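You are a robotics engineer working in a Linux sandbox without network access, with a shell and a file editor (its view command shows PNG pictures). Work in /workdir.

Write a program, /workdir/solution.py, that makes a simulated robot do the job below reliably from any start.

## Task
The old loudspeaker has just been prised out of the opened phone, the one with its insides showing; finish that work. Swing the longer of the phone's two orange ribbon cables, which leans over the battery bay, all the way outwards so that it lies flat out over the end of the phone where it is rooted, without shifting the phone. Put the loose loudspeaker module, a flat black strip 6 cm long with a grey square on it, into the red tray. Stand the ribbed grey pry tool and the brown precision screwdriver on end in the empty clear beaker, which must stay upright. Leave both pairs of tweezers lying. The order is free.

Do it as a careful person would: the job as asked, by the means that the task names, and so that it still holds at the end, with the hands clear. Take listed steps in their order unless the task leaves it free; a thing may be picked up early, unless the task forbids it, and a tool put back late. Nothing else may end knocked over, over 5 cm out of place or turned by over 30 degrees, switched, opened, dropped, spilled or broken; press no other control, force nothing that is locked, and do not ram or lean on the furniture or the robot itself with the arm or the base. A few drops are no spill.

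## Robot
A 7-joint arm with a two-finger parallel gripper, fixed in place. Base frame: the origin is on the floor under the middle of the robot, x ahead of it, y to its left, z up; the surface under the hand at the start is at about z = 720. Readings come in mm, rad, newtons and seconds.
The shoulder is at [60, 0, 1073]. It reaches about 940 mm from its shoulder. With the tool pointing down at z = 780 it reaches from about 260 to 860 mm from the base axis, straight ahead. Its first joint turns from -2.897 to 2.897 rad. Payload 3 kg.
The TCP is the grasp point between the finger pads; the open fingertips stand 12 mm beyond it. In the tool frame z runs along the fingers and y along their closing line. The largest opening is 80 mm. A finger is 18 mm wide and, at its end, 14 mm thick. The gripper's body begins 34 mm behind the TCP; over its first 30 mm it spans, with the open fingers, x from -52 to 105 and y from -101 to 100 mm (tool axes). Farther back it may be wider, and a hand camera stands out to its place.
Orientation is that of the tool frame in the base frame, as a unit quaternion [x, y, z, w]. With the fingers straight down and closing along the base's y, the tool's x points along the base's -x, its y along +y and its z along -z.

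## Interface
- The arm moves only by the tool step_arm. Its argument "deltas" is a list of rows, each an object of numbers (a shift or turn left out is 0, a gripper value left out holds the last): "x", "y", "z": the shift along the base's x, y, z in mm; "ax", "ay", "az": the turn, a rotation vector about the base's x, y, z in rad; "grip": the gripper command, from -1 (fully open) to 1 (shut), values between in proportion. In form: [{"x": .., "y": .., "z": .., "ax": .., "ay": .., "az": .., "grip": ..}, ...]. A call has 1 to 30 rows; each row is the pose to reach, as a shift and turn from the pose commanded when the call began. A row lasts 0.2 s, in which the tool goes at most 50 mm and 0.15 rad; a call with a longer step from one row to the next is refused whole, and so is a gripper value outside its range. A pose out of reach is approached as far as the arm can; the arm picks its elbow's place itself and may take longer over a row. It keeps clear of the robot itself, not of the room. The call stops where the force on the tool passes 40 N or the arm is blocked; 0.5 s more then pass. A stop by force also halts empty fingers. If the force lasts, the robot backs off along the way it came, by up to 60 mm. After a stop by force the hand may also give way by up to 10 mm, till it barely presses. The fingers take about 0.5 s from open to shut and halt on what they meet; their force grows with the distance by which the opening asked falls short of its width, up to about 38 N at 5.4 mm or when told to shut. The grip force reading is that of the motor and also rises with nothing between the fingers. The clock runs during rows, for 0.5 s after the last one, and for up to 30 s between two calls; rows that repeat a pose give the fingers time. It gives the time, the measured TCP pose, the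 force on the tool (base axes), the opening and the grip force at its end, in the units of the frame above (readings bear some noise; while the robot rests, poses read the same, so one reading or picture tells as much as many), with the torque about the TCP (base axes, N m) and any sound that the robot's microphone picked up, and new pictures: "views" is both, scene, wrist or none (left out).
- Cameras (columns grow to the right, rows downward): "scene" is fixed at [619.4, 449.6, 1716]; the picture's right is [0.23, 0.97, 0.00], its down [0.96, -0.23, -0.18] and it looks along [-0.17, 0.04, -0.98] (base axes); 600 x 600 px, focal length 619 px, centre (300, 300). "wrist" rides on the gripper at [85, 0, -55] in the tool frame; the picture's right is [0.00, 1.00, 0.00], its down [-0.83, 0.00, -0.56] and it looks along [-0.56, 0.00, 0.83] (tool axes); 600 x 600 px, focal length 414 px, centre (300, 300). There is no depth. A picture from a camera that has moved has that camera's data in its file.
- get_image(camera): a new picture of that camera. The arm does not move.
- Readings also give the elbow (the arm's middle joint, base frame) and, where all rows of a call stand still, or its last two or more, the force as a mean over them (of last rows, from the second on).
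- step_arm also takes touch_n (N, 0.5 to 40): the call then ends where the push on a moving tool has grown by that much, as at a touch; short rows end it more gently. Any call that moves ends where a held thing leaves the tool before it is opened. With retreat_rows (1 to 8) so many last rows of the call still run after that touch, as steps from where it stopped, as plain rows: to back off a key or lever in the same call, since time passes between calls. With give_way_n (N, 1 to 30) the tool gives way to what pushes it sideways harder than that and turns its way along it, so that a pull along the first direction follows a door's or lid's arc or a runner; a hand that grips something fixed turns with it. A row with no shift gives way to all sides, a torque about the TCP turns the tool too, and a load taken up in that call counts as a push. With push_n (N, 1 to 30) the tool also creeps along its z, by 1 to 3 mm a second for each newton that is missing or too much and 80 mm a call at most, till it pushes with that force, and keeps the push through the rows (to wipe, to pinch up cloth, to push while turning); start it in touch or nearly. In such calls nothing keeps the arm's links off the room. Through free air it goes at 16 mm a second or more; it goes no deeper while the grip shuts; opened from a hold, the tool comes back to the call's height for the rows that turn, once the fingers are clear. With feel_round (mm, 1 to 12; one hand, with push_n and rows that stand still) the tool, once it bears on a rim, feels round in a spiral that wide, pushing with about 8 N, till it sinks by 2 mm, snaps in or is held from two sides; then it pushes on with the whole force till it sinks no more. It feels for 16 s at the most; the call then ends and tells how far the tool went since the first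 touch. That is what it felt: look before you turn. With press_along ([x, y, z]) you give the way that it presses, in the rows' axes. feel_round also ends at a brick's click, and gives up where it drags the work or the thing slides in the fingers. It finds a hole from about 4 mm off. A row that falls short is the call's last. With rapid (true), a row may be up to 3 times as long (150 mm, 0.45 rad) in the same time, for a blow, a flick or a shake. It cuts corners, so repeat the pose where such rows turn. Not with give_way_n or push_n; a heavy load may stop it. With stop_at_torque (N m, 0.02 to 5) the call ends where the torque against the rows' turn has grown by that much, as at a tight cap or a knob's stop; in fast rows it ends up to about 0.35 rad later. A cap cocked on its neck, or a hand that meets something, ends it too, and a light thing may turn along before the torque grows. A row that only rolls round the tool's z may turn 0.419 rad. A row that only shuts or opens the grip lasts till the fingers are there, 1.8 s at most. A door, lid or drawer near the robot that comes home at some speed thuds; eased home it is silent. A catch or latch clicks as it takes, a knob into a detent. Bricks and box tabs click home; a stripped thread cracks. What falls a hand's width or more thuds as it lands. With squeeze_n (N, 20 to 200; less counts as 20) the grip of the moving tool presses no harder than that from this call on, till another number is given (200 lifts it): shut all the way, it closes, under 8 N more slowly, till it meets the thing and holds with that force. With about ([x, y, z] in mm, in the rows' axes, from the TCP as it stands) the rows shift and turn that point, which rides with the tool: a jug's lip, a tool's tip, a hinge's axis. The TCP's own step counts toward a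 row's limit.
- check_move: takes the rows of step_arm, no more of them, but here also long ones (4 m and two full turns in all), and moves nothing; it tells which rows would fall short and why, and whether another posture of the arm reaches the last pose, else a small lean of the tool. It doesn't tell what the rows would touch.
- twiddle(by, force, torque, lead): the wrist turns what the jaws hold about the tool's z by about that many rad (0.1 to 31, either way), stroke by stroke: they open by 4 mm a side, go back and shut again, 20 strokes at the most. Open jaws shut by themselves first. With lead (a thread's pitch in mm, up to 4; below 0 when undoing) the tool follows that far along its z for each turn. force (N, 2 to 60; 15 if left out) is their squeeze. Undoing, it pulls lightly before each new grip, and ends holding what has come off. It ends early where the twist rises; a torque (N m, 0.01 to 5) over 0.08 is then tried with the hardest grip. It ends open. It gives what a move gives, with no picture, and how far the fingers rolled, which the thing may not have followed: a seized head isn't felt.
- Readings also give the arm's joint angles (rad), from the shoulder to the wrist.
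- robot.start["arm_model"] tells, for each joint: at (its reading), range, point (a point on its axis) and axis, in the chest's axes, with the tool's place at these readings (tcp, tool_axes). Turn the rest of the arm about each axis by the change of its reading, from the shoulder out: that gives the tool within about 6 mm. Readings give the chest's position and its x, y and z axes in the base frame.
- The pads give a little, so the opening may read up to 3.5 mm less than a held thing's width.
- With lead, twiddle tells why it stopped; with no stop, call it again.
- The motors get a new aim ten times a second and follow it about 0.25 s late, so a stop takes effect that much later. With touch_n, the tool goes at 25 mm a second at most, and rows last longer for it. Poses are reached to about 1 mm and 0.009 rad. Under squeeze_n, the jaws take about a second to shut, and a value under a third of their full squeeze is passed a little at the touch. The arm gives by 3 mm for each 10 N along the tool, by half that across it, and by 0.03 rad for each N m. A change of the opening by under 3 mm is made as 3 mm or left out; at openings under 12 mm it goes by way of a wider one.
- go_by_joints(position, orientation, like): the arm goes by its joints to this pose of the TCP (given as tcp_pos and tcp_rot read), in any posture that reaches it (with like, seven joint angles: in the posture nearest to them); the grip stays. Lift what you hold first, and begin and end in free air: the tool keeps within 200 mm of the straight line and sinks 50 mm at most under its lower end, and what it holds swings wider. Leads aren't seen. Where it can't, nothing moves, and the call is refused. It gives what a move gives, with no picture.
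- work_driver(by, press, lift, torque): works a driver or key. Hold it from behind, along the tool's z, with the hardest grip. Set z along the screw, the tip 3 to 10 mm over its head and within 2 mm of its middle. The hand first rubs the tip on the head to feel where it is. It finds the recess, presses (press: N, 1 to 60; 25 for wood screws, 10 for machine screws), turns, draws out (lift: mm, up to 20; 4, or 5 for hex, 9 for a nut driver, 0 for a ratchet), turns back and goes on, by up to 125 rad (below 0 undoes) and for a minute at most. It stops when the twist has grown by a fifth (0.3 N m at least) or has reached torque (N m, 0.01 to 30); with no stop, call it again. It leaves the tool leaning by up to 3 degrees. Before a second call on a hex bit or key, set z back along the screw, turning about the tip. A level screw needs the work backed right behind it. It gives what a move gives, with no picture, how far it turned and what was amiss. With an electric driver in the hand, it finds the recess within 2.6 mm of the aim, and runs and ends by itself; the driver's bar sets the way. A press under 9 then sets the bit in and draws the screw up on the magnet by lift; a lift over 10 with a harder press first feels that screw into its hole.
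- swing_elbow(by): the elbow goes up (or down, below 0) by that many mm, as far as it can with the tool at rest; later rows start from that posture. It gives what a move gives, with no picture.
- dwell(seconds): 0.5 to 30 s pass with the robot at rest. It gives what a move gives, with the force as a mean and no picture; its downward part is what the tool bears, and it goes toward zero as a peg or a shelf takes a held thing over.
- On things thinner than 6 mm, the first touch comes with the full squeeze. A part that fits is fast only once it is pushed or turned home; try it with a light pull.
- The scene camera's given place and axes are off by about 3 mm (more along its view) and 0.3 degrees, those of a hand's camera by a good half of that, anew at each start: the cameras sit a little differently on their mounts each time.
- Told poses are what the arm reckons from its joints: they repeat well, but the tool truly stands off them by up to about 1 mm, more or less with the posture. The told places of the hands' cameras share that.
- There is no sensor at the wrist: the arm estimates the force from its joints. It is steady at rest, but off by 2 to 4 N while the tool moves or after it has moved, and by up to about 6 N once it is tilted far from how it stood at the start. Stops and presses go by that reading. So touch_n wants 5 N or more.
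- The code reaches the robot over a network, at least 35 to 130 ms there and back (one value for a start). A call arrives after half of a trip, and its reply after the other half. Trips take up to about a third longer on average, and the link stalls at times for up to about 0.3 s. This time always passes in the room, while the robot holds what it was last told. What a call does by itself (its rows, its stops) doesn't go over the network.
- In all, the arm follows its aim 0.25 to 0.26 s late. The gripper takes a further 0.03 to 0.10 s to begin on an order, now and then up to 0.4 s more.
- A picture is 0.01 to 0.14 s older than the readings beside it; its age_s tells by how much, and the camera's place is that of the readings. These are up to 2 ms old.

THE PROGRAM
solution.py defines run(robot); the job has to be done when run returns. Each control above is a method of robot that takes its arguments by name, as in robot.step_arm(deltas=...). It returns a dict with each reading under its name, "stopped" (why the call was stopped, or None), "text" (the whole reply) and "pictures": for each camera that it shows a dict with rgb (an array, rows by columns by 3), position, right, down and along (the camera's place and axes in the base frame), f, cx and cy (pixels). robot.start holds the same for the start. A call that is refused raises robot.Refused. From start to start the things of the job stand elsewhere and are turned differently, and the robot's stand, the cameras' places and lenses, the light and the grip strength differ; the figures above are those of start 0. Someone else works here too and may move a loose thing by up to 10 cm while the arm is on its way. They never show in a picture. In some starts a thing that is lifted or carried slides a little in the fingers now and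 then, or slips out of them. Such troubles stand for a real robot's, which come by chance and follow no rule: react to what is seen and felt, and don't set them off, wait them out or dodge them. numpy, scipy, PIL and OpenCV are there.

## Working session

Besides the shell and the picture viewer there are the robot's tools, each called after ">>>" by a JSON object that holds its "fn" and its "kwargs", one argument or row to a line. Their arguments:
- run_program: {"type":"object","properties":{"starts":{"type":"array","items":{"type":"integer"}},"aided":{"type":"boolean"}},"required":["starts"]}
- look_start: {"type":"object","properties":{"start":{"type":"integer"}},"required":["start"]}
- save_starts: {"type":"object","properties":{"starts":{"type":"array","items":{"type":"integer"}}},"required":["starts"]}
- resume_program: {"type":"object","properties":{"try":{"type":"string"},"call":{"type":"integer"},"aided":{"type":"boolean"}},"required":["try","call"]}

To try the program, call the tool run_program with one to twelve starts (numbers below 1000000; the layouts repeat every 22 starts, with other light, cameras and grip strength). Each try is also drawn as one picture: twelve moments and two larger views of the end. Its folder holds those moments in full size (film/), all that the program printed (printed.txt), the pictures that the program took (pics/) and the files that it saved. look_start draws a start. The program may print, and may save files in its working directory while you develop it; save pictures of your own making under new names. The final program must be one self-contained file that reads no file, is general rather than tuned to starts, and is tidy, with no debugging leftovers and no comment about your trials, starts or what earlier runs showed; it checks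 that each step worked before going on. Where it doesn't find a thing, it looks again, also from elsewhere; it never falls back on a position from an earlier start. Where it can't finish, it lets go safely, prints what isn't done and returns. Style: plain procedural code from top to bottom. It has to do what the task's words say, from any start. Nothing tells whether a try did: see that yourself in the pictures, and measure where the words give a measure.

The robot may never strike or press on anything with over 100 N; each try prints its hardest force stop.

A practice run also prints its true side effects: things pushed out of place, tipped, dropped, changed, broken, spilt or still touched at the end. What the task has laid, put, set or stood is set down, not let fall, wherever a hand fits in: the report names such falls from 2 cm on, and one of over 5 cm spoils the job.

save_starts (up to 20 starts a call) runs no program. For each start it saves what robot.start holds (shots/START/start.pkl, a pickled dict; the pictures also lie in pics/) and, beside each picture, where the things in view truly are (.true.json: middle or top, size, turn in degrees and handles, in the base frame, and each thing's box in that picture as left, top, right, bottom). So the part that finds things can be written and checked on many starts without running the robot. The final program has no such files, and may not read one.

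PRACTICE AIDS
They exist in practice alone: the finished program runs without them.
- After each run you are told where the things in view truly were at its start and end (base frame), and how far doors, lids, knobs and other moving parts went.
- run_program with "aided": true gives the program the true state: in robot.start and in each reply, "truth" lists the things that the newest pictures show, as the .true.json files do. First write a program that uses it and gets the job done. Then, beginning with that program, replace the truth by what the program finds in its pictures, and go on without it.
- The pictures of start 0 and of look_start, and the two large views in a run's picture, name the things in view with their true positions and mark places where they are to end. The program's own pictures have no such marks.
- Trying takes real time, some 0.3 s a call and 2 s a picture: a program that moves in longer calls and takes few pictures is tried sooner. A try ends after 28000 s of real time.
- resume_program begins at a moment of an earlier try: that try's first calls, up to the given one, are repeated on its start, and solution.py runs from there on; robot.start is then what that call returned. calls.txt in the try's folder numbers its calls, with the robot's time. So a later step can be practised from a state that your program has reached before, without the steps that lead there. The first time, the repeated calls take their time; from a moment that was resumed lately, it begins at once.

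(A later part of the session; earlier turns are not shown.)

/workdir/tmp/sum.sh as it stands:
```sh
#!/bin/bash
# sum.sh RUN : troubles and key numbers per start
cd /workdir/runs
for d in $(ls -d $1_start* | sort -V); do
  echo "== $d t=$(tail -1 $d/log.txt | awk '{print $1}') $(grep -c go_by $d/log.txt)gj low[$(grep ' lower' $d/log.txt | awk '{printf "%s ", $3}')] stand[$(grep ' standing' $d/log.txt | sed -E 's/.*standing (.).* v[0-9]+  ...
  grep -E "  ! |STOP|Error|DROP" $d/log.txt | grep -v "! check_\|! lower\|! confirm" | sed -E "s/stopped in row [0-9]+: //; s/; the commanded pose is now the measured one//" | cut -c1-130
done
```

```bash
cd /workdir
tmp/sum.sh 015
```

```text
== 015_start22 t=617 0gj low[0.0 0.9 0.2 -0.2 0.2 -0.1 0.3 -0.2 -0.3 1.6 0.0 -0.2 1.3 ] stand[s0.53 p0.12 p0.08 p0.13 p0.19 p0.06 p0.08 p0.13 p0.18 p0.07 p0.08 p0.14 p0.17 p0.77 s0.60 p0.81 ] ceil[35 175 175 ] walls[0.95 1.00 ] cab[-2.5/0.8 -2.0/0.8 ] All done.
  120   DROP at [633.1 329.4 738.2] 58.0
  188   DROP at [308.1 510.2 738.1] 8.5
  300   DROP at [437.5 676.9 760.2] 0.0
  300   ! stand_tool it slipped out of the fingers
  365   DROP at [442.6 676.  912.4] 0.0
  365   ! stand_tool it slipped out of the fingers
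  493   STOP the held thing left the tool [305.1 606.4 910.3] 0.0 [1.3, -2.3, -0.7]
  493   ! stand_tool it slipped out of the fingers
== 015_start23 t=486 1gj low[0.2 1.2 0.5 0.6 0.4 0.2 0.7 1.0 0.4 -0.4 ] stand[s0.70 p0.10 p0.22 p0.35 p0.13 p0.07 p0.26 p0.36 p0.13 p0.81 s0.81 p0.88 ] ceil[175 175 ] walls[0.88 0.51 ] cab[-1.5/0.1 -1.0/0.1 ] All done.
  180   DROP at [559.3 182.6 739.2] 8.3
  292   DROP at [560.2 197.4 908.2] 0.0
  292   ! stand_tool it slipped out of the fingers
  356   STOP the force on the tool passed its limit at 40 N (the readings are from after the stop) [539.2 153.1 735.9] 22.1 [-0.1,
  368   DROP at [663.9 137.5 982.7] 0.0
  368   ! stand_tool it slipped out of the fingers
== 015_start24 t=630 0gj low[0.5 1.2 0.6 -0.5 0.4 0.7 0.0 0.5 0.6 0.0 4.0 3.1 1.3 ] stand[s0.18 s0.20 s0.17 s0.48 p0.11 p0.18 p0.13 p0.13 p0.13 p0.17 p0.12 p0.12 p0.11 p0.11 p0.13 p0.13 p0.75 s0.31 s0.46 p0.23 p0.58 ] ceil[35 175 175 175 ] walls[0.95 0.92 ] cab[-2.0/0.3 -2.0/0.3 ] All done.
  186   DROP at [308.9 487.2 738.6] 8.4
  237   ! stand_tool the screwdriver does not go down into the beaker
  332   DROP at [478.6 498.1 912. ] 0.0
  332   ! stand_tool it slipped out of the fingers
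  444   ! cheapest there is no room for the hand
  444   ! stand_tool there is no room for the hand
  520   DROP at [548.8 388.  914.9] 0.0
  520   ! stand_tool it slipped out of the fingers
== 015_start25 t=1341 1gj low[0.0 1.0 0.3 0.7 0.0 -0.2 0.2 -0.1 0.3 0.2 0.5 0.0 0.2 -0.2 -0.2 0.2 0.2 0.0 0.6 0.2 -0.2 0.1 -0.1 -0.0 -0.3 0.1 0.7 ] stand[s0.17 s0.30 s0.23 s0.35 s0.13 s0.32 s0.24 s0.25 s0.13 s0.26 s0.22 s0.22 s0.13 s0.21 s0.26 s0.23 s0.59 p0.18 p0.09 p0.20 p0.18 p0.09 p0.13 p0.21 p0.19 p0.08 p0.09 p0.21 p0.18 p0.08 p0.09 p0.21 p0.18 p0.09 p0.09 p0.20 p0.20 p0.08 p0.09 p0.21 p0.19 s0.51 p0.09 p0.09 p0.21 p0.20 p0.73 ] ceil[35 175 175 35 175 175 175 ] walls[0.98 1.00 1.00 1.00 ] cab[-2.5/1.7 -2.0/1.7 ] All done.
  108   DROP at [654.  315.6 907.4] 0.0
  108   ! stow_speaker it slipped out of the fingers
  270   DROP at [554.1 608.6 984.9] 0.0
  270   ! stand_tool it slipped out of the fingers
  344   DROP at [489.8 605.  917.2] 0.0
  344   ! stand_tool it slipped out of the fingers
  481   ! stand_tool the screwdriver does not go down into the beaker
  590   ! stand_tool the screwdriver does not go down into the beaker
  877   DROP at [506.2 631.7 984.7] 0.0
  877   ! stand_tool it slipped out of the fingers
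  953   DROP at [510.  562.7 913.1] 0.0
  953   ! stand_tool it slipped out of the fingers
  992   ! cheapest there is no room for the hand
  992   ! stand_tool there is no room for the hand
 1045   ! cheapest there is no room for the hand
 1045   ! stand_tool there is no room for the hand
 1100   ! cheapest there is no room for the hand
 1100   ! stand_tool there is no room for the hand
 1155   ! cheapest there is no room for the hand
 1155   ! stand_tool there is no room for the hand
== 015_start26 t=834 0gj low[-0.2 0.7 -0.0 -0.1 -0.4 -0.1 0.2 -0.1 -0.2 -0.3 0.2 -0.1 -0.1 0.1 -0.2 -0.3 -0.1 0.0 -0.2 -5.3 ] stand[s0.15 s0.18 s0.23 s0.28 s0.15 s0.18 s0.21 s0.26 s0.15 s0.22 s0.22 s0.29 s0.15 s0.20 s0.21 s0.26 s0.65 p0.09 p0.11 p0.12 p0.27 p0.07 p0.11 p0.12 p0.24 p0.55 s0.70 p0.67 ] ceil[70 35 35 175 35 ] walls[0.80 0.91 1.00 ] cab[-1.5/0.8 -4.0/0.8 ] All done.
  204   ! stand_tool the screwdriver is not where it was
  266   ! stand_tool the screwdriver is not where it was
  334   DROP at [308.3 519.7 733.1] 10.8
  366   ! stand_tool the screwdriver is not where it was
  451   ! stand_tool the screwdriver does not go down into the beaker
  658   DROP at [353.8 590.3 924.4] 0.0
  658   ! stand_tool it slipped out of the fingers
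  726   DROP at [305.3 567.5 767.6] 0.0
  726   ! stand_tool it slipped out of the fingers
== 015_start28 t=784 1gj low[0.6 0.5 1.9 0.8 -0.1 0.3 0.1 0.1 0.7 0.3 0.5 0.2 0.2 0.3 -0.3 0.3 1.5 0.3 4.1 ] stand[s0.19 s0.21 s0.25 s0.32 s0.19 s0.19 s0.23 s0.30 s0.19 s0.19 s0.24 s0.33 s0.19 s0.19 s0.25 s0.31 s0.59 p0.61 s0.56 p0.49 ] ceil[70 35 175 ] walls[1.00 1.00 1.00 ] cab[-0.5/-0.0 -1.0/-0.0 ] All done.
   96   ! stow_speaker the fingers did not close on the loudspeaker
  159   DROP at [683.6 307.4 740.3] 57.7
  222   DROP at [355.4 587.8 738.7] 8.5
  261   DROP at [450.8 568.6 942.3] 0.0
  261   ! stand_tool it slipped out of the fingers
  343   ! stand_tool the screwdriver does not go down into the beaker
  437   ! stand_tool the screwdriver is not where it was
  535   ! stand_tool the screwdriver is not where it was
```

```bash
cd /workdir
grep -v "standing\|search red\|search beaker\|opened phone\|done cpu" runs/015_start25/log.txt | sed -n '3,200p' | cut -c1-135 | awk '$1<200 || $1>900' | head -70
```

```text
   51   cable -2.5 v4 1.7
   68   search loudspeaker v5 scene 0.88 0.39 0.38 [535.6 546.7] 1 err [1.4 3.3]
   74   search loudspeaker v7 wrist 0.93 [535.  550.3] -0 err [ 2.  -0.3]
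   74   plan 0.7 [11.3  9.1 60.  60.   6.7] z [   0    0 -100] roll 0.00 [511.  550.5 732. ] {'opening': 35.0, 'final': 1.0}
   90   confirm loudspeaker v8 0.62 [ 1.6 -0.9] -0.002 err [0.4 0.6]
   96   lower 0.0 touch [-0.8, -1.7, 1.4]
   98   grip 0.0 -> 19.9 30.0
  100   plan 0.2 [99.   8.7 10.6  2.5 99. ] z [   0    0 -100] roll 0.00 [653.8 316.2 735.1] {'opening': 33.0}
  108   DROP at [654.  315.6 907.4] 0.0
  108   ! stow_speaker it slipped out of the fingers
  109   grip 22.0 -> 22.1 0.0
  111   ! check_speaker the loudspeaker has not been set down
  114     truth old loudspeaker module ([648.0, 368.0, 726.0], -12.0, 0, None) [724.0, 727.0]
  125   search loudspeaker v9 scene 0.83 0.39 0.38 [647.1 365.7] 79 err [ 2.5 -0.5]
  131   search loudspeaker v11 wrist 0.96 [645.4 369.5] 78 err [-0.9 -2.9]
  131   plan 4.7 [79.4  3.5 74.7 60.  39.5] z [-15 -31 -94] roll 0.00 [640.3 347.9 737.3] {'opening': 41.25, 'final': 1.0}
  141   confirm loudspeaker v12 0.75 [-0.5 -1.5] -0.005 err [-0.4 -1.3]
  148   lower 1.0 touch [-1.5, -1.1, 1.7]
  150   grip 0.0 -> 19.9 30.5
  151   plan 0.0 [99.  10.8 57.8 35.  99. ] z [-19 -29 -94] roll -0.00 [647.8 319.  738.3] {'opening': 33.0}
  165   lower 0.3 touch [-1.5, 0.5, 0.8]
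  167   grip 32.9 -> 33.0 0.0
  172     truth old loudspeaker module ([661.0, 339.0, 726.0], -34.0, 0, None) [724.0, 727.0]
  172     truth red job tray ([660.0, 337.0, 745.0], -94.0, 0, None) [720.0, 770.0]
  172   search loudspeaker v13 wrist 0.94 [660.8 340. ] 57 err [-0.7 -0.7]
  177   search screwdriver v14 scene 0.61 0.35 0.33 [436.6 684.1] 145 err [-0.5 -8.7]
  195   search screwdriver v15 wrist 0.55 [436.5 688.6] 144 err [-3.  -5.1]
  195   plan 5.4 [ 45.8  99.    7.2 -28.5   1.6] z [ 14  19 -97] roll -0.23 [456.8 674.9 737. ] {'opening': 17.5, 'final': 0.0}
  902   search pry tool v69 scene 0.66 0.66 0.54 [517.6 631.5] 350 err [0.6 4.7]
  918   search pry tool v70 wrist 0.68 [519.9 634. ] 349 err [-1.3  1.7]
  918   plan 5.3 [69.9 99.   6.5 -2.5  9.1] z [ 58   1 -81] roll -0.14 [466.4 642.1 738. ] {'opening': 16.5, 'final': 0.0}
  937   confirm pry tool v71 0.54 [-2.9  0.5] 0.000 err [1.7 1.2]
  944   lower -0.1 touch [-0.2, -2.0, 2.5]
  946   grip 0.0 -> 7.6 30.3
  948   plan 0.7 [16.6 31.2 66.7 66.  12.8] z [ 56 -14 -81] roll -0.14 [528.3 521.6 738.3] {'opening': 23.0}
  948   ceiling 175 [-2. 31. 30. -2. 26.] (-2) [-1. 37. 61. -2. 61.] (-2)
  953   DROP at [510.  562.7 913.1] 0.0
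  953   ! stand_tool it slipped out of the fingers
  954   grip 22.0 -> 22.1 0.1
  958     truth ribbed pry tool ([579.0, 529.0, 724.0], -52.0, 180, None) [720.0, 729.0]
  972   ! check_tool the pry tool does not stand in the beaker
  977   search pry tool v76 scene 0.76 0.75 0.54 [577.2 525.4] 308 err [-1.8  3.6]
  992   search pry tool v77 wrist 0.69 [578.6 526.5] 308 err [-1.7  1.9]
  992   ! cheapest there is no room for the hand
  992   ! stand_tool there is no room for the hand
  996   grip 28.1 -> 27.9 0.1
 1024   ! check_tool the pry tool does not stand in the beaker
 1029   search pry tool v82 scene 0.75 0.75 0.54 [577.2 525.5] 308 err [-1.6  3.6]
 1045   search pry tool v83 wrist 0.69 [578.7 526.4] 308 err [-1.9  1.8]
 1045   ! cheapest there is no room for the hand
 1045   ! stand_tool there is no room for the hand
 1050   grip 33.9 -> 34.0 0.0
 1079   ! check_tool the pry tool does not stand in the beaker
 1084   search pry tool v88 scene 0.75 0.75 0.54 [577.2 525.3] 308 err [-1.8  3.6]
 1100   search pry tool v89 wrist 0.68 [578.5 526.5] 308 err [-1.6  1.9]
 1100   ! cheapest there is no room for the hand
 1100   ! stand_tool there is no room for the hand
 1104   grip 40.0 -> 39.9 0.1
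 1134   ! check_tool the pry tool does not stand in the beaker
 1139   search pry tool v94 scene 0.75 0.75 0.54 [577.2 525.4] 308 err [-1.7  3.6]
 1155   search pry tool v95 wrist 0.68 [578.5 526.5] 308 err [-1.6  1.9]
 1155   ! cheapest there is no room for the hand
 1155   ! stand_tool there is no room for the hand
 1159   grip 45.9 -> 46.0 0.0
 1188   ! check_tool the pry tool does not stand in the beaker
 1198   cable -2.0 v100 1.7
 1201   search loudspeaker v101 wrist 0.93 [657.8 338.4] 56 err [ 2.3 -2.3]
 1224   ! check_tool the pry tool does not stand in the beaker
 1229   search pry tool v107 scene 0.75 0.75 0.55 [577.2 525.5] 308 err [-1.6  3.6]
 1245   search pry tool v108 wrist 0.68 [578.5 526.5] 308 err [-1.7  1.9]
```

```bash
cd /workdir && for s in 24 25 26 28; do grep -B8 "! stand_tool the screwdriver does not go" runs/015_start$s/log.txt | grep "confirm\|plan" | cut -c1-140; done; echo; grep -h -A1 "grip 0.0 -> [78]" runs/015_start*/log.txt | grep confirm | cut -c1-100
```

```text
  209   confirm screwdriver v14 0.63 [ 1.5 -0.2] -0.002 err [-1.2  1.1]
  217   confirm screwdriver v15 0.38 [-5.9 -1.2] 0.001 err [4.6 1.3]
  219   plan 9.9 [ 9.5 99.  37.7  5.  99. ] z [ 56 -32 -76] roll 0.00 [639.5 483.  842.1] {'drop': 24.0, 'opening': 20.0}
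  453   confirm screwdriver v35 0.63 [-0.3 -1.4] 0.009 err [-1.5  0.3]
  462   confirm screwdriver v36 0.49 [-3.2 -1.8] 0.004 err [1.7 0.7]
  464   plan 9.8 [10.2 70.1 99.  62.7 99. ] z [ 50  50 -70] roll 0.00 [620.9 584.1 844.4] {'drop': 24.0, 'opening': 20.0}
  562   confirm screwdriver v44 0.66 [-0.3 -1.4] 0.007 err [-1.2  0.2]
  571   confirm screwdriver v45 0.49 [-5.8 -0.8] 0.016 err [4.6 0.9]
  573   plan 10.5 [ 7.9 64.2 99.  99.  99. ] z [-17  64 -75] roll 0.01 [623.5 591.8 842. ] {'drop': 24.0, 'opening': 20.0}
  423   confirm screwdriver v40 0.65 [-0.5  1.5] -0.026 err [ 0.7 -0.6]
  431   confirm screwdriver v41 0.48 [-0.6 -1.1] 0.001 err [1.5 1.7]
  433   plan 10.1 [ 9.  99.  38.7 -5.  99. ] z [ 33 -57 -75] roll 0.00 [623.2 500.9 842.4] {'drop': 24.0, 'opening': 20.0}
  310   confirm screwdriver v26 0.58 [-1.5 -0.7] 0.002 err [-0.1 -1.4]
  318   confirm screwdriver v27 0.35 [-4.7  1.9] -0.004 err [ 4.8 -1.3]
  320   plan 10.0 [ 9.1 99.  57.4 -7.4 99. ] z [ 63 -17 -76] roll -0.00 [659.6 585.4 843.3] {'drop': 24.0, 'opening': 20.0}

  488   confirm pry tool v37 0.74 [-0.3 -1.2] 0.006 err [0.4 1.7]
  563   confirm pry tool v45 0.67 [-0.2 -0.1] 0.014 err [-0.2  1.9]
  359   confirm pry tool v28 0.70 [ 0.2 -1.2] 0.018 err [-1.8  1.7]
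  439   confirm pry tool v37 0.55 [-0.3 -1.1] 0.021 err [-0.8  1.3]
  577   confirm pry tool v52 0.50 [ 0.1 -0.3] 0.010 err [-1.3  1.1]
  259   confirm screwdriver v19 0.44 [0.1 0.5] -0.003 err [-0.3 -0.6]
  462   confirm screwdriver v36 0.49 [-3.2 -1.8] 0.004 err [1.7 0.7]
  571   confirm screwdriver v45 0.49 [-5.8 -0.8] 0.016 err [4.6 0.9]
  729   confirm screwdriver v56 0.37 [-3.  -0.7] 0.013 err [2.6 1.8]
  866   confirm pry tool v64 0.73 [-0.1  0.4] -0.011 err [ 1.3 -0.3]
 1314   confirm pry tool v112 0.67 [-0.4 -0.7] 0.014 err [0.9 1.6]
  204   ! confirm the screwdriver is not where it was
  266   ! confirm the screwdriver is not where it was
  366   ! confirm the screwdriver is not where it was
  431   confirm screwdriver v41 0.48 [-0.6 -1.1] 0.001 err [1.5 1.7]
  576   confirm screwdriver v52 0.34 [-4.8 -0.4] 0.015 err [5.4 1.4]
  792   confirm pry tool v72 0.76 [ 0.2 -1.4] 0.016 err [-21.3   3.1]
  250   confirm screwdriver v19 0.45 [0.5 0.6] -0.008 err [ 0.  -1.6]
  318   confirm screwdriver v27 0.35 [-4.7  1.9] -0.004 err [ 4.8 -1.3]
  730   confirm pry tool v62 0.73 [-0.6  0.9] -0.005 err [ 1.5 -1.1]
```

```bash
cd /workdir && grep "truth\|DROP\|'drop'\|! stand" runs/015_start25/log.txt | cut -c1-140 | awk '$1>200'; tail -12 runs/015_start25/log.txt | cut -c1-140; cat runs/015_start25/printed.txt | head -5; ls runs/015_start25; for s in 22 23 24 26 28; do grep -A6 "DROP.* 0.0$" runs/015_start$s/log.txt | grep "DROP\|truth" | cut -c1-120; done
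```

```text
  234     truth precision screwdriver ([303.0, 544.0, 726.0], -67.0, 5, None) [719.0, 734.0]
  261   plan 8.6 [ 6.7 99.  68.7 37.4 99. ] z [ 50 -29 -81] roll 0.00 [625.5 587.4 836.9] {'drop': 17.0, 'opening': 20.0}
  270   DROP at [554.1 608.6 984.9] 0.0
  270   ! stand_tool it slipped out of the fingers
  275     truth precision screwdriver ([502.0, 623.0, 726.0], -28.0, 14, None) [718.0, 735.0]
  344   DROP at [489.8 605.  917.2] 0.0
  344   ! stand_tool it slipped out of the fingers
  351     truth precision screwdriver ([555.0, 513.0, 726.0], 49.0, 49, None) [717.0, 736.0]
  444     truth precision screwdriver ([330.0, 347.0, 726.0], 46.0, 54, None) [717.0, 736.0]
  464   plan 9.8 [10.2 70.1 99.  62.7 99. ] z [ 50  50 -70] roll 0.00 [620.9 584.1 844.4] {'drop': 24.0, 'opening': 20.0}
  476     truth precision screwdriver ([624.0, 588.0, 845.0], 43.0, 88, None) [791.0, 900.0]
  481   ! stand_tool the screwdriver does not go down into the beaker
  509     truth precision screwdriver ([329.0, 348.0, 726.0], 45.0, 60, None) [717.0, 736.0]
  573   plan 10.5 [ 7.9 64.2 99.  99.  99. ] z [-17  64 -75] roll 0.01 [623.5 591.8 842. ] {'drop': 24.0, 'opening': 20.0}
  586     truth precision screwdriver ([623.0, 594.0, 841.0], 103.0, 86, None) [786.0, 896.0]
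  590   ! stand_tool the screwdriver does not go down into the beaker
  617     truth precision screwdriver ([329.0, 349.0, 726.0], 45.0, 60, None) [717.0, 736.0]
  731   plan 9.2 [ 5.4 71.6 99.  99.  99. ] z [-13  50 -85] roll 0.01 [622.8 593.3 833.5] {'drop': 14.0, 'opening': 20.0}
  745     truth precision screwdriver ([624.0, 590.0, 833.0], 105.0, 84, None) [778.0, 888.0]
  757     truth precision screwdriver ([622.0, 600.0, 776.0], 102.0, 81, None) [722.0, 830.0]
  847     truth ribbed pry tool ([297.0, 706.0, 724.0], 96.0, 0, None) [720.0, 729.0]
  868   plan 1.1 [ 7.8 99.  85.7 38.5 99. ] z [ 56 -33 -76] roll -0.01 [611.8 578.3 857.9] {'drop': 0.0, 'opening': 20.0}
  877   DROP at [506.2 631.7 984.7] 0.0
  877   ! stand_tool it slipped out of the fingers
  882     truth ribbed pry tool ([519.0, 636.0, 724.0], -10.0, 0, None) [720.0, 729.0]
  953   DROP at [510.  562.7 913.1] 0.0
  953   ! stand_tool it slipped out of the fingers
  958     truth ribbed pry tool ([579.0, 529.0, 724.0], -52.0, 180, None) [720.0, 729.0]
  992   ! stand_tool there is no room for the hand
 1045   ! stand_tool there is no room for the hand
 1100   ! stand_tool there is no room for the hand
 1155   ! stand_tool there is no room for the hand
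 1297     truth ribbed pry tool ([338.0, 422.0, 724.0], -66.0, 180, None) [720.0, 729.0]
 1316   plan 4.1 [ 8.1 75.1 99.  99.  99. ] z [-17  63 -76] roll 0.01 [639.6 587.4 858.3] {'drop': 8.0, 'opening': 20.0}
 1328     truth ribbed pry tool ([638.0, 594.0, 854.0], -75.0, 94, None) [774.0, 934.0]
 1341     truth precision screwdriver ([618.0, 598.0, 776.0], 120.0, 86, None) [722.0, 830.0]
 1341     truth ribbed pry tool ([626.0, 610.0, 800.0], -58.0, 108, None) [722.0, 877.0]
 1314   confirm pry tool v112 0.67 [-0.4 -0.7] 0.014 err [0.9 1.6]
 1316   plan 4.1 [ 8.1 75.1 99.  99.  99. ] z [-17  63 -76] roll 0.01 [639.6 587.4 858.3] {'drop': 8.0, 'opening': 20.0}
 1328     truth ribbed pry tool ([638.0, 594.0, 854.0], -75.0, 94, None) [774.0, 934.0]
 1328   walls v113 1.00
 1332   lower 0.7 free [-0.5, 0.2, -1.0]
 1334   grip 20.0 -> 19.9 0.0
 1335 stand_tool done cpu 300
 1341     truth precision screwdriver ([618.0, 598.0, 776.0], 120.0, 86, None) [722.0, 830.0]
 1341     truth ribbed pry tool ([626.0, 610.0, 800.0], -58.0, 108, None) [722.0, 877.0]
 1341   search beaker v114 wrist 0.82 [622.7 588.5] 0 err [1.3 0.5]
 1341   standing pry tool v114 0.73 [14.7  0.5] [-8.4 37.9]
 1341 check_tool done cpu 302
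stow_speaker: it slipped out of the fingers
check_speaker: the loudspeaker has not been set down
stand_tool: it slipped out of the fingers
check_tool: the screwdriver does not stand in the beaker
stand_tool: it slipped out of the fingers
calls.txt
film
film.png
log.txt
pics
printed.txt
solution.py
views.pkl
  300   DROP at [437.5 676.9 760.2] 0.0
  306     truth ribbed pry tool ([424.0, 680.0, 724.0], 171.0, 0, None) [720.0, 729.0]
  365   DROP at [442.6 676.  912.4] 0.0
  371     truth ribbed pry tool ([449.0, 678.0, 724.0], 170.0, 0, None) [720.0, 729.0]
  292   DROP at [560.2 197.4 908.2] 0.0
  297     truth ribbed pry tool ([569.0, 200.0, 724.0], 56.0, 0, None) [720.0, 729.0]
  368   DROP at [663.9 137.5 982.7] 0.0
  373     truth ribbed pry tool ([608.0, 193.0, 724.0], 92.0, 120, None) [718.0, 731.0]
  332   DROP at [478.6 498.1 912. ] 0.0
  337     truth ribbed pry tool ([477.0, 546.0, 725.0], 154.0, 90, None) [720.0, 730.0]
  520   DROP at [548.8 388.  914.9] 0.0
  525     truth ribbed pry tool ([510.0, 424.0, 724.0], 122.0, 150, None) [718.0, 731.0]
  658   DROP at [353.8 590.3 924.4] 0.0
  664     truth ribbed pry tool ([320.0, 612.0, 728.0], -147.0, 123, None) [716.0, 739.0]
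  726   DROP at [305.3 567.5 767.6] 0.0
  733     truth ribbed pry tool ([323.0, 581.0, 724.0], 180.0, 120, None) [718.0, 731.0]
  261   DROP at [450.8 568.6 942.3] 0.0
  266     truth precision screwdriver ([344.0, 610.0, 726.0], -87.0, 53, None) [717.0, 736.0]
```

```bash
cd /workdir && cat dev/build.sh && wc -l dev/*.py && cat dev/a_head.py dev/b_arm.py
```

```text
#!/bin/bash
# build.sh [extra files]: concatenates the parts into solution.py
cd /workdir; cat dev/a_head.py dev/b_arm.py dev/c_see.py dev/d_find.py dev/e_plan.py dev/f_steps.py "$@" > solution.py
   56 dev/a_head.py
  198 dev/b_arm.py
  311 dev/c_see.py
  136 dev/d_find.py
  223 dev/e_plan.py
  204 dev/f_steps.py
   29 dev/x_drop.py
   76 dev/y_debug.py
   17 dev/z_collect.py
   21 dev/z_probe.py
 1271 total
"""Finishes the phone job: ribbon cable out flat, loudspeaker into the tray, two tools into the beaker.

Lengths are in mm and angles in rad, in the robot's base frame unless a comment says otherwise.
"""
from itertools import product
from types import SimpleNamespace

import cv2
import numpy as np
from scipy import fft, ndimage, optimize
from scipy.spatial.transform import Rotation

UP = np.array([0.0, 0.0, 1.0])
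TABLE = 720.0
CEILING = TABLE + 175.0                           # the things around the work stay under this
CAMERA_AT = np.array([85.0, 0.0, -55.0])          # hand camera, tool frame
CAMERA_ALONG = np.array([-0.563, 0.0, 0.826])
PAD_FACE = (9.0, 9.2, -5.9)                       # the side of a pad that this camera sees: its back, tip and root

BEAKER_RADIUS, BEAKER_FOOT, BEAKER_HEIGHT, BEAKER_FLOOR = 39.5, 36.0, 115.0, 4.0
TRAY_HEIGHT, TRAY_FLOOR = 50.0, 3.0
BULKY_HEIGHT = 60.0

# Colours are log brightness, redness and blueness, each relative to the table's wood.
BLACK, GREY, STEEL = (-0.95, -0.11, 0.39), (-0.15, -0.1, 0.35), (-0.12, -0.16, 0.42)
GREEN, COPPER, RED = (-1.0, -0.3, 0.33), (-0.65, 0.23, 0.1), (-0.95, 0.75, 0.33)
BRONZE, BRASS, DULL_BROWN = (-0.42, 0.01, 0.11), (-0.75, 0.04, -0.03), (-0.62, -0.03, 0.22)
EMPHASIS = np.array([1.0, 2.0, 2.0])

# Each thing as seen from above: the height of its outline over the table, the map scale for a search,
# the least match that counts, and its patches (from and to along it, from and to across it, colour).
PHONE = SimpleNamespace(name="opened phone", height=5.0, scale=3.0, least=0.45, patches=[
    (-75, 75, -36.5, 36.5, BLACK), (-37, 48, -33, 35, GREY), (-21, 36, 9, 14, BLACK), (10, 47, -28, -20, COPPER),
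    (-61, -42, -6, 22, GREY), (-61, -54, -31, -9, GREY), (53, 68, -25, -7, GREY), (50, 72, 0, 22, GREEN)])
TRAY = SimpleNamespace(name="red tray", height=TRAY_HEIGHT, scale=4.0, least=0.75, patches=[
    (-120, 120, -95, 95, RED)])
SPEAKER = SimpleNamespace(name="loudspeaker", height=3.0, scale=2.0, least=0.6, patches=[
    (-29.5, 0, -10.5, 10.5, BLACK), (0, 21, -10.5, 10.5, BLACK), (21, 29.5, -8, 6, BLACK), (-24, -6, -8.5, 6.5, GREY)])
DRIVER = SimpleNamespace(name="screwdriver", height=6.5, scale=2.0, least=0.4, patches=[
    (-54, -13, -5, 5, BRONZE), (-13, 10, -6.2, 6.2, BRONZE), (10, 30, -6.2, 6.2, BRONZE), (30, 38, -4, 4, BRONZE),
    (38, 58.5, -0.9, 0.9, BRONZE), (-58.5, -52, -7.5, 7.5, BRASS), (-50, -43, -5, 5, (-1.1, -0.09, 0.33))])
PRY = SimpleNamespace(name="pry tool", height=4.5, scale=2.0, least=0.5, patches=[
    (-80, -63, -4.5, 4.5, DULL_BROWN), (-63, -28, -4.5, 4.5, STEEL), (-28, 6, -4.5, 4.5, STEEL),
    (6, 40, -4.5, 4.5, STEEL), (40, 58, -3.8, 3.8, DULL_BROWN), (58, 78, -2, 2, (-0.25, -0.05, 0.27))])
BEAKER = SimpleNamespace(name="beaker", least=0.5)
STANDING = 0.45                                   # the least match that counts for a tool in the beaker

# How each loose thing is held: the height of its middle, and the places along it with the width there.
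# The tools can be stood up only from a place behind the last figure.
SPEAKER.middle, SPEAKER.width, SPEAKER.holds = 1.5, 21.0, (0, -7, 7, -14, 14, -20, -24)
DRIVER.middle, DRIVER.width, DRIVER.holds, DRIVER.top = 7.0, 10.0, (-39, -35, -30, -24, -10, 5, 18), -34
PRY.middle, PRY.width, PRY.holds, PRY.top = 4.5, 9.0, (-54, -46, -34, -24, -14, -5, 3, 10, 20), -45

HINGE = np.array([49.1, 26.7, 7.0])               # root of the long cable: along and across the phone, and up
BENCH = 480.0                                     # half the side of the square that the scene camera is searched in
NOTHING = SimpleNamespace(corner=np.zeros(2), scale=1.0, field=np.full((1, 1), 999.0))      # an empty chart

# ---------------------------------------------------------------- geometry and the arm

def check(condition, trouble):
    if not condition:
        raise RuntimeError(trouble)


def turn(vector):
    return Rotation.from_rotvec(vector).as_matrix()


def turn_between(start, end):
    return Rotation.from_matrix(end @ np.swapaxes(start, -1, -2)).as_rotvec()


def level(angle):
    return np.array([np.cos(angle), np.sin(angle), 0.0])


def bearing(vector):
    return np.arctan2(vector[1], vector[0])


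def hand_axes(heading, lean=0.0, roll=0.0):
    """Tool axes with the camera looking towards heading; lean swings the fingers that way, roll to the left."""
    ahead = level(heading)
    left = np.cross(UP, ahead)
    return turn(ahead * roll) @ turn(-left * lean) @ np.column_stack([-ahead, left, -UP])


def forward(job, joints):
    """For rows of joint angles: the TCP, the tool axes, and each joint's point and axis."""
    model = job.model
    rotation = np.tile(np.eye(3), (len(joints), 1, 1))
    shift = np.tile(job.chest, (len(joints), 1))
    points, axes = [], []
    for j in range(7):
        points.append(rotation @ model["point"][j] + shift)
        axes.append(rotation @ model["axis"][j])
        step = turn(axes[j] * (joints[:, j:j + 1] - model["at"][j]))
        rotation = step @ rotation
        shift = np.einsum("nij,nj->ni", step, shift - points[j]) + points[j]
    return (rotation @ model["tcp"] + shift, rotation @ model["tool_axes"].T,
            np.stack(points, 1), np.stack(axes, 1))


def postures(job, places, frames):
    """Elbow-up joint angles for rows of poses, and which poses they reach with room to spare."""
    low, high = job.model["range"][:, 0] + 0.12, job.model["range"][:, 1] - 0.12
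    low[3] = 0.56
    wrists = places - 207 * frames[:, :, 2] - job.shoulder
    swing = np.arctan2(wrists[:, 1], wrists[:, 0])
    roll = swing - np.arctan2(-frames[:, 0, 1], frames[:, 1, 1])
    middle = (low[6] + high[6]) / 2
    joints = np.tile([0.0, 0.7, 0.0, 1.5, 0.0, 1.0, 0.0], (len(places), 1))
    joints[:, 0], joints[:, 6] = swing, (roll - middle + np.pi) % (2 * np.pi) - np.pi + middle
    freedom = np.tile([1.0, 1.0, 0.2, 1.0, 1.0, 1.0, 1.0], (len(places), 1))
    weight = freedom
    for _ in range(40):
        tcp, tool, points, axes = forward(job, joints)
        error = np.hstack([(places - tcp) / 300, turn_between(tool, frames)])
        jacobian = np.concatenate([np.cross(axes, tcp[:, None] - points) / 300, axes], 2) * weight[:, :, None]
        normal = np.swapaxes(jacobian, 1, 2) @ jacobian + 0.002 * np.eye(6)
        step = weight * (jacobian @ np.linalg.solve(normal, error[:, :, None]))[:, :, 0]
        wanted = joints + step / np.maximum(1, np.abs(step).max(1, keepdims=True) / 0.3)
        joints = np.clip(wanted, low, high)
        weight = np.where(joints == wanted, freedom, 0.05)
    return joints, np.abs(error).max(1) < 0.003


def note(job, reply):
    job.reply = reply
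    job.place = np.array(reply["tcp_pos"], float)
    job.frame = Rotation.from_quat(reply["tcp_rot"]).as_matrix()
    job.joints = np.array(reply["joint angles"], float)
    job.opening = reply["opening"]


def follow(job, poses, opening=None, **options):
    """Runs the tool through closely spaced poses; False if it was stopped on the way."""
    for first in range(0, len(poses), 30):
        rows = []
        for place, frame in poses[first:first + 30]:
            values = [*(place - job.place), *turn_between(job.frame, frame)]
            rows.append(dict(zip(("x", "y", "z", "ax", "ay", "az"), map(float, values))))
            if opening is not None:
                rows[-1]["grip"] = float(1 - opening / 40)
        note(job, job.robot.step_arm(deltas=rows, **options))
        check(job.opening > job.width - 4, "it slipped out of the fingers")
        if job.reply["stopped"]:
            return False
    return True


def grip(job, opening):
    note(job, job.robot.step_arm(deltas=[{"grip": float(1 - opening / 40)}] * 2))


def path(stations, pace):
    """Poses along straight lines through the stations, the first left out, at most pace apart."""
    poses = []
    for start, end in zip(stations, stations[1:]):
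        shift, twist = end[0] - start[0], turn_between(start[1], end[1])
        count = int(max(1, np.ceil(np.linalg.norm(shift) / pace), np.ceil(np.linalg.norm(twist) / 0.11)))
        poses += [(start[0] + shift * k / count, turn(twist * k / count) @ start[1]) for k in range(1, count + 1)]
    return poses


def is_at(job, place, frame):
    return np.linalg.norm(job.place - place) < 3 and np.linalg.norm(turn_between(job.frame, frame)) < 0.04


def move(job, place, frame=None, pace=30.0, **options):
    """Goes straight to a pose; True if it got there."""
    frame = job.frame if frame is None else frame
    return follow(job, path([(job.place, job.frame), (place, frame)], pace), **options) and is_at(job, place, frame)


def raised(job, place, frame, ceiling=CEILING, with_load=True):
    """The place, lifted so that the hand and what it holds are nowhere lower than the ceiling."""
    points = np.vstack([hand_shape(job.opening), job.load]) if with_load else hand_shape(job.opening)
    return place + UP * max(0.0, ceiling - place[2] - (points @ frame[2]).min())


def route(job, place, frame, ceiling):
    """Poses from above the hand to above a pose, the way the joints would go, and the joint angles at the end."""
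    above = raised(job, place, frame, ceiling)
    goal = postures(job, above[None], frame[None])[0][0]
    count = int(np.abs(goal - job.joints).max() / 0.2) + 2
    between = list(zip(*forward(job, np.linspace(job.joints, goal, count))[:2]))[1:-1]
    stations = [(raised(job, *pose, ceiling), pose[1]) for pose in [(job.place, job.frame), *between, (place, frame)]]
    return stations[:1] + path(stations, 24.0 if job.width else 38.0), goal


def travel(job, place, frame, opening=None, ceiling=CEILING):
    """Goes up, over the bench and gently down to a pose."""
    start = raised(job, job.place, job.frame, ceiling)
    if start[2] > job.place[2] + 2:
        move(job, start)
        check(job.place[2] > start[2] - 20, "the hand could not rise")
    way, goal = route(job, place, frame, ceiling)
    follow(job, path([(job.place, job.frame), way[1]], 38.0) + way[2:], opening)
    if not is_at(job, *way[-1]) or (not job.width and np.abs(job.joints - goal).max() > 0.7):
        move(job, raised(job, job.place, job.frame) + 35 * UP)
        note(job, job.robot.go_by_joints(position=(raised(job, place, frame) + 35 * UP).tolist(), like=goal.tolist(),
                                         orientation=Rotation.from_matrix(frame).as_quat().tolist()))
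    for stop, options in ((raised(job, place, frame, ceiling, False), {"pace": 20.0}), (place, {"pace": 5.0, "touch_n": 12})):
        check(is_at(job, stop, frame) or move(job, stop, frame, **options), "the hand did not get to its place")


def lower(job, place, beyond):
    """Lowers the hand gently to a place and a little beyond; how far over the place it came to rest."""
    if move(job, place + 7 * UP, pace=5.0, touch_n=9):
        move(job, place - beyond * UP, pace=1.0, touch_n=5)
    return job.place[2] - place[2]


def block(x, y, z, spacing):
    """Points on the faces of a box."""
    ticks = [np.linspace(a, b, int(np.ceil(abs(b - a) / spacing)) + 1) for a, b in (x, y, z)]
    grid = np.stack(np.meshgrid(*ticks, indexing="ij"), -1)
    inside = np.zeros(grid.shape[:3], bool)
    inside[1:-1, 1:-1, 1:-1] = True
    return grid[~inside]


HAND_BODY = np.vstack([
    block((-23, 23), (-103, 103), (-52, -34), 6), block((-31, 31), (-103, 103), (-110, -66), 15),
    block((-53, -32), (-17, 17), (-84, -47), 7), block((74, 104), (-14, 14), (-84, -55), 8),
    block((30, 74), (-6, 6), (-98, -76), 12), block((-70, 45), (-85, 50), (-160, -114), 25)])
PAD = block((-9, 9), (0, 0), (-8, 12), 1.0)
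FINGER = np.vstack([block((-9, 9), (0, 14), (-8, 12), 4.7), block((-10, 10), (8, 20), (-17, -12), 5),
                    block((-10.5, 10.5), (12, 26), (-33, -22), 5.5)])


def hand_shape(opening):
    finger = FINGER + [0, opening / 2, 0]
    return np.vstack([finger, finger * [1, -1, 1], HAND_BODY])


def look_from(job, target, height, facing):
    """A hand pose from which the camera sees the target from above, or slantwise if it is to face a given way."""
    outward = bearing(target - job.shoulder)
    places, frames, costs = [], [], []
    for heading, lean, slant, spread in product(outward + np.arange(-1.8, 3.3, 0.3), (-0.3, 0, 0.3),
                                                (0.1, 0.3, 0.5, 0.7), (0, 0.3)):
        frame = turn(np.cross(level(outward), UP) * spread) @ hand_axes(heading, lean)
        sight = (level(heading) * np.sin(slant) - UP * np.cos(slant)) @ frame
        aside = np.linalg.norm(sight - CAMERA_ALONG)
        if aside < 0.36 and sight @ np.cross(CAMERA_ALONG, [0, 1, 0]) < 0.05:
            places.append(raised(job, target - frame @ (sight * height / np.cos(slant) + CAMERA_AT), frame))
            frames.append(frame)
            fault = slant if facing is None else 3 * (0.7 - slant + np.linalg.norm(level(heading) - level(facing)))
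            costs.append(fault + aside + 0.3 * spread)
    joints, reached = postures(job, np.array(places), np.array(frames))
    costs = np.array(costs) + 0.12 * np.abs(joints - job.joints).max(1) + 9 * ~reached
    return (places[costs.argmin()], frames[costs.argmin()]) if reached.any() else None
```

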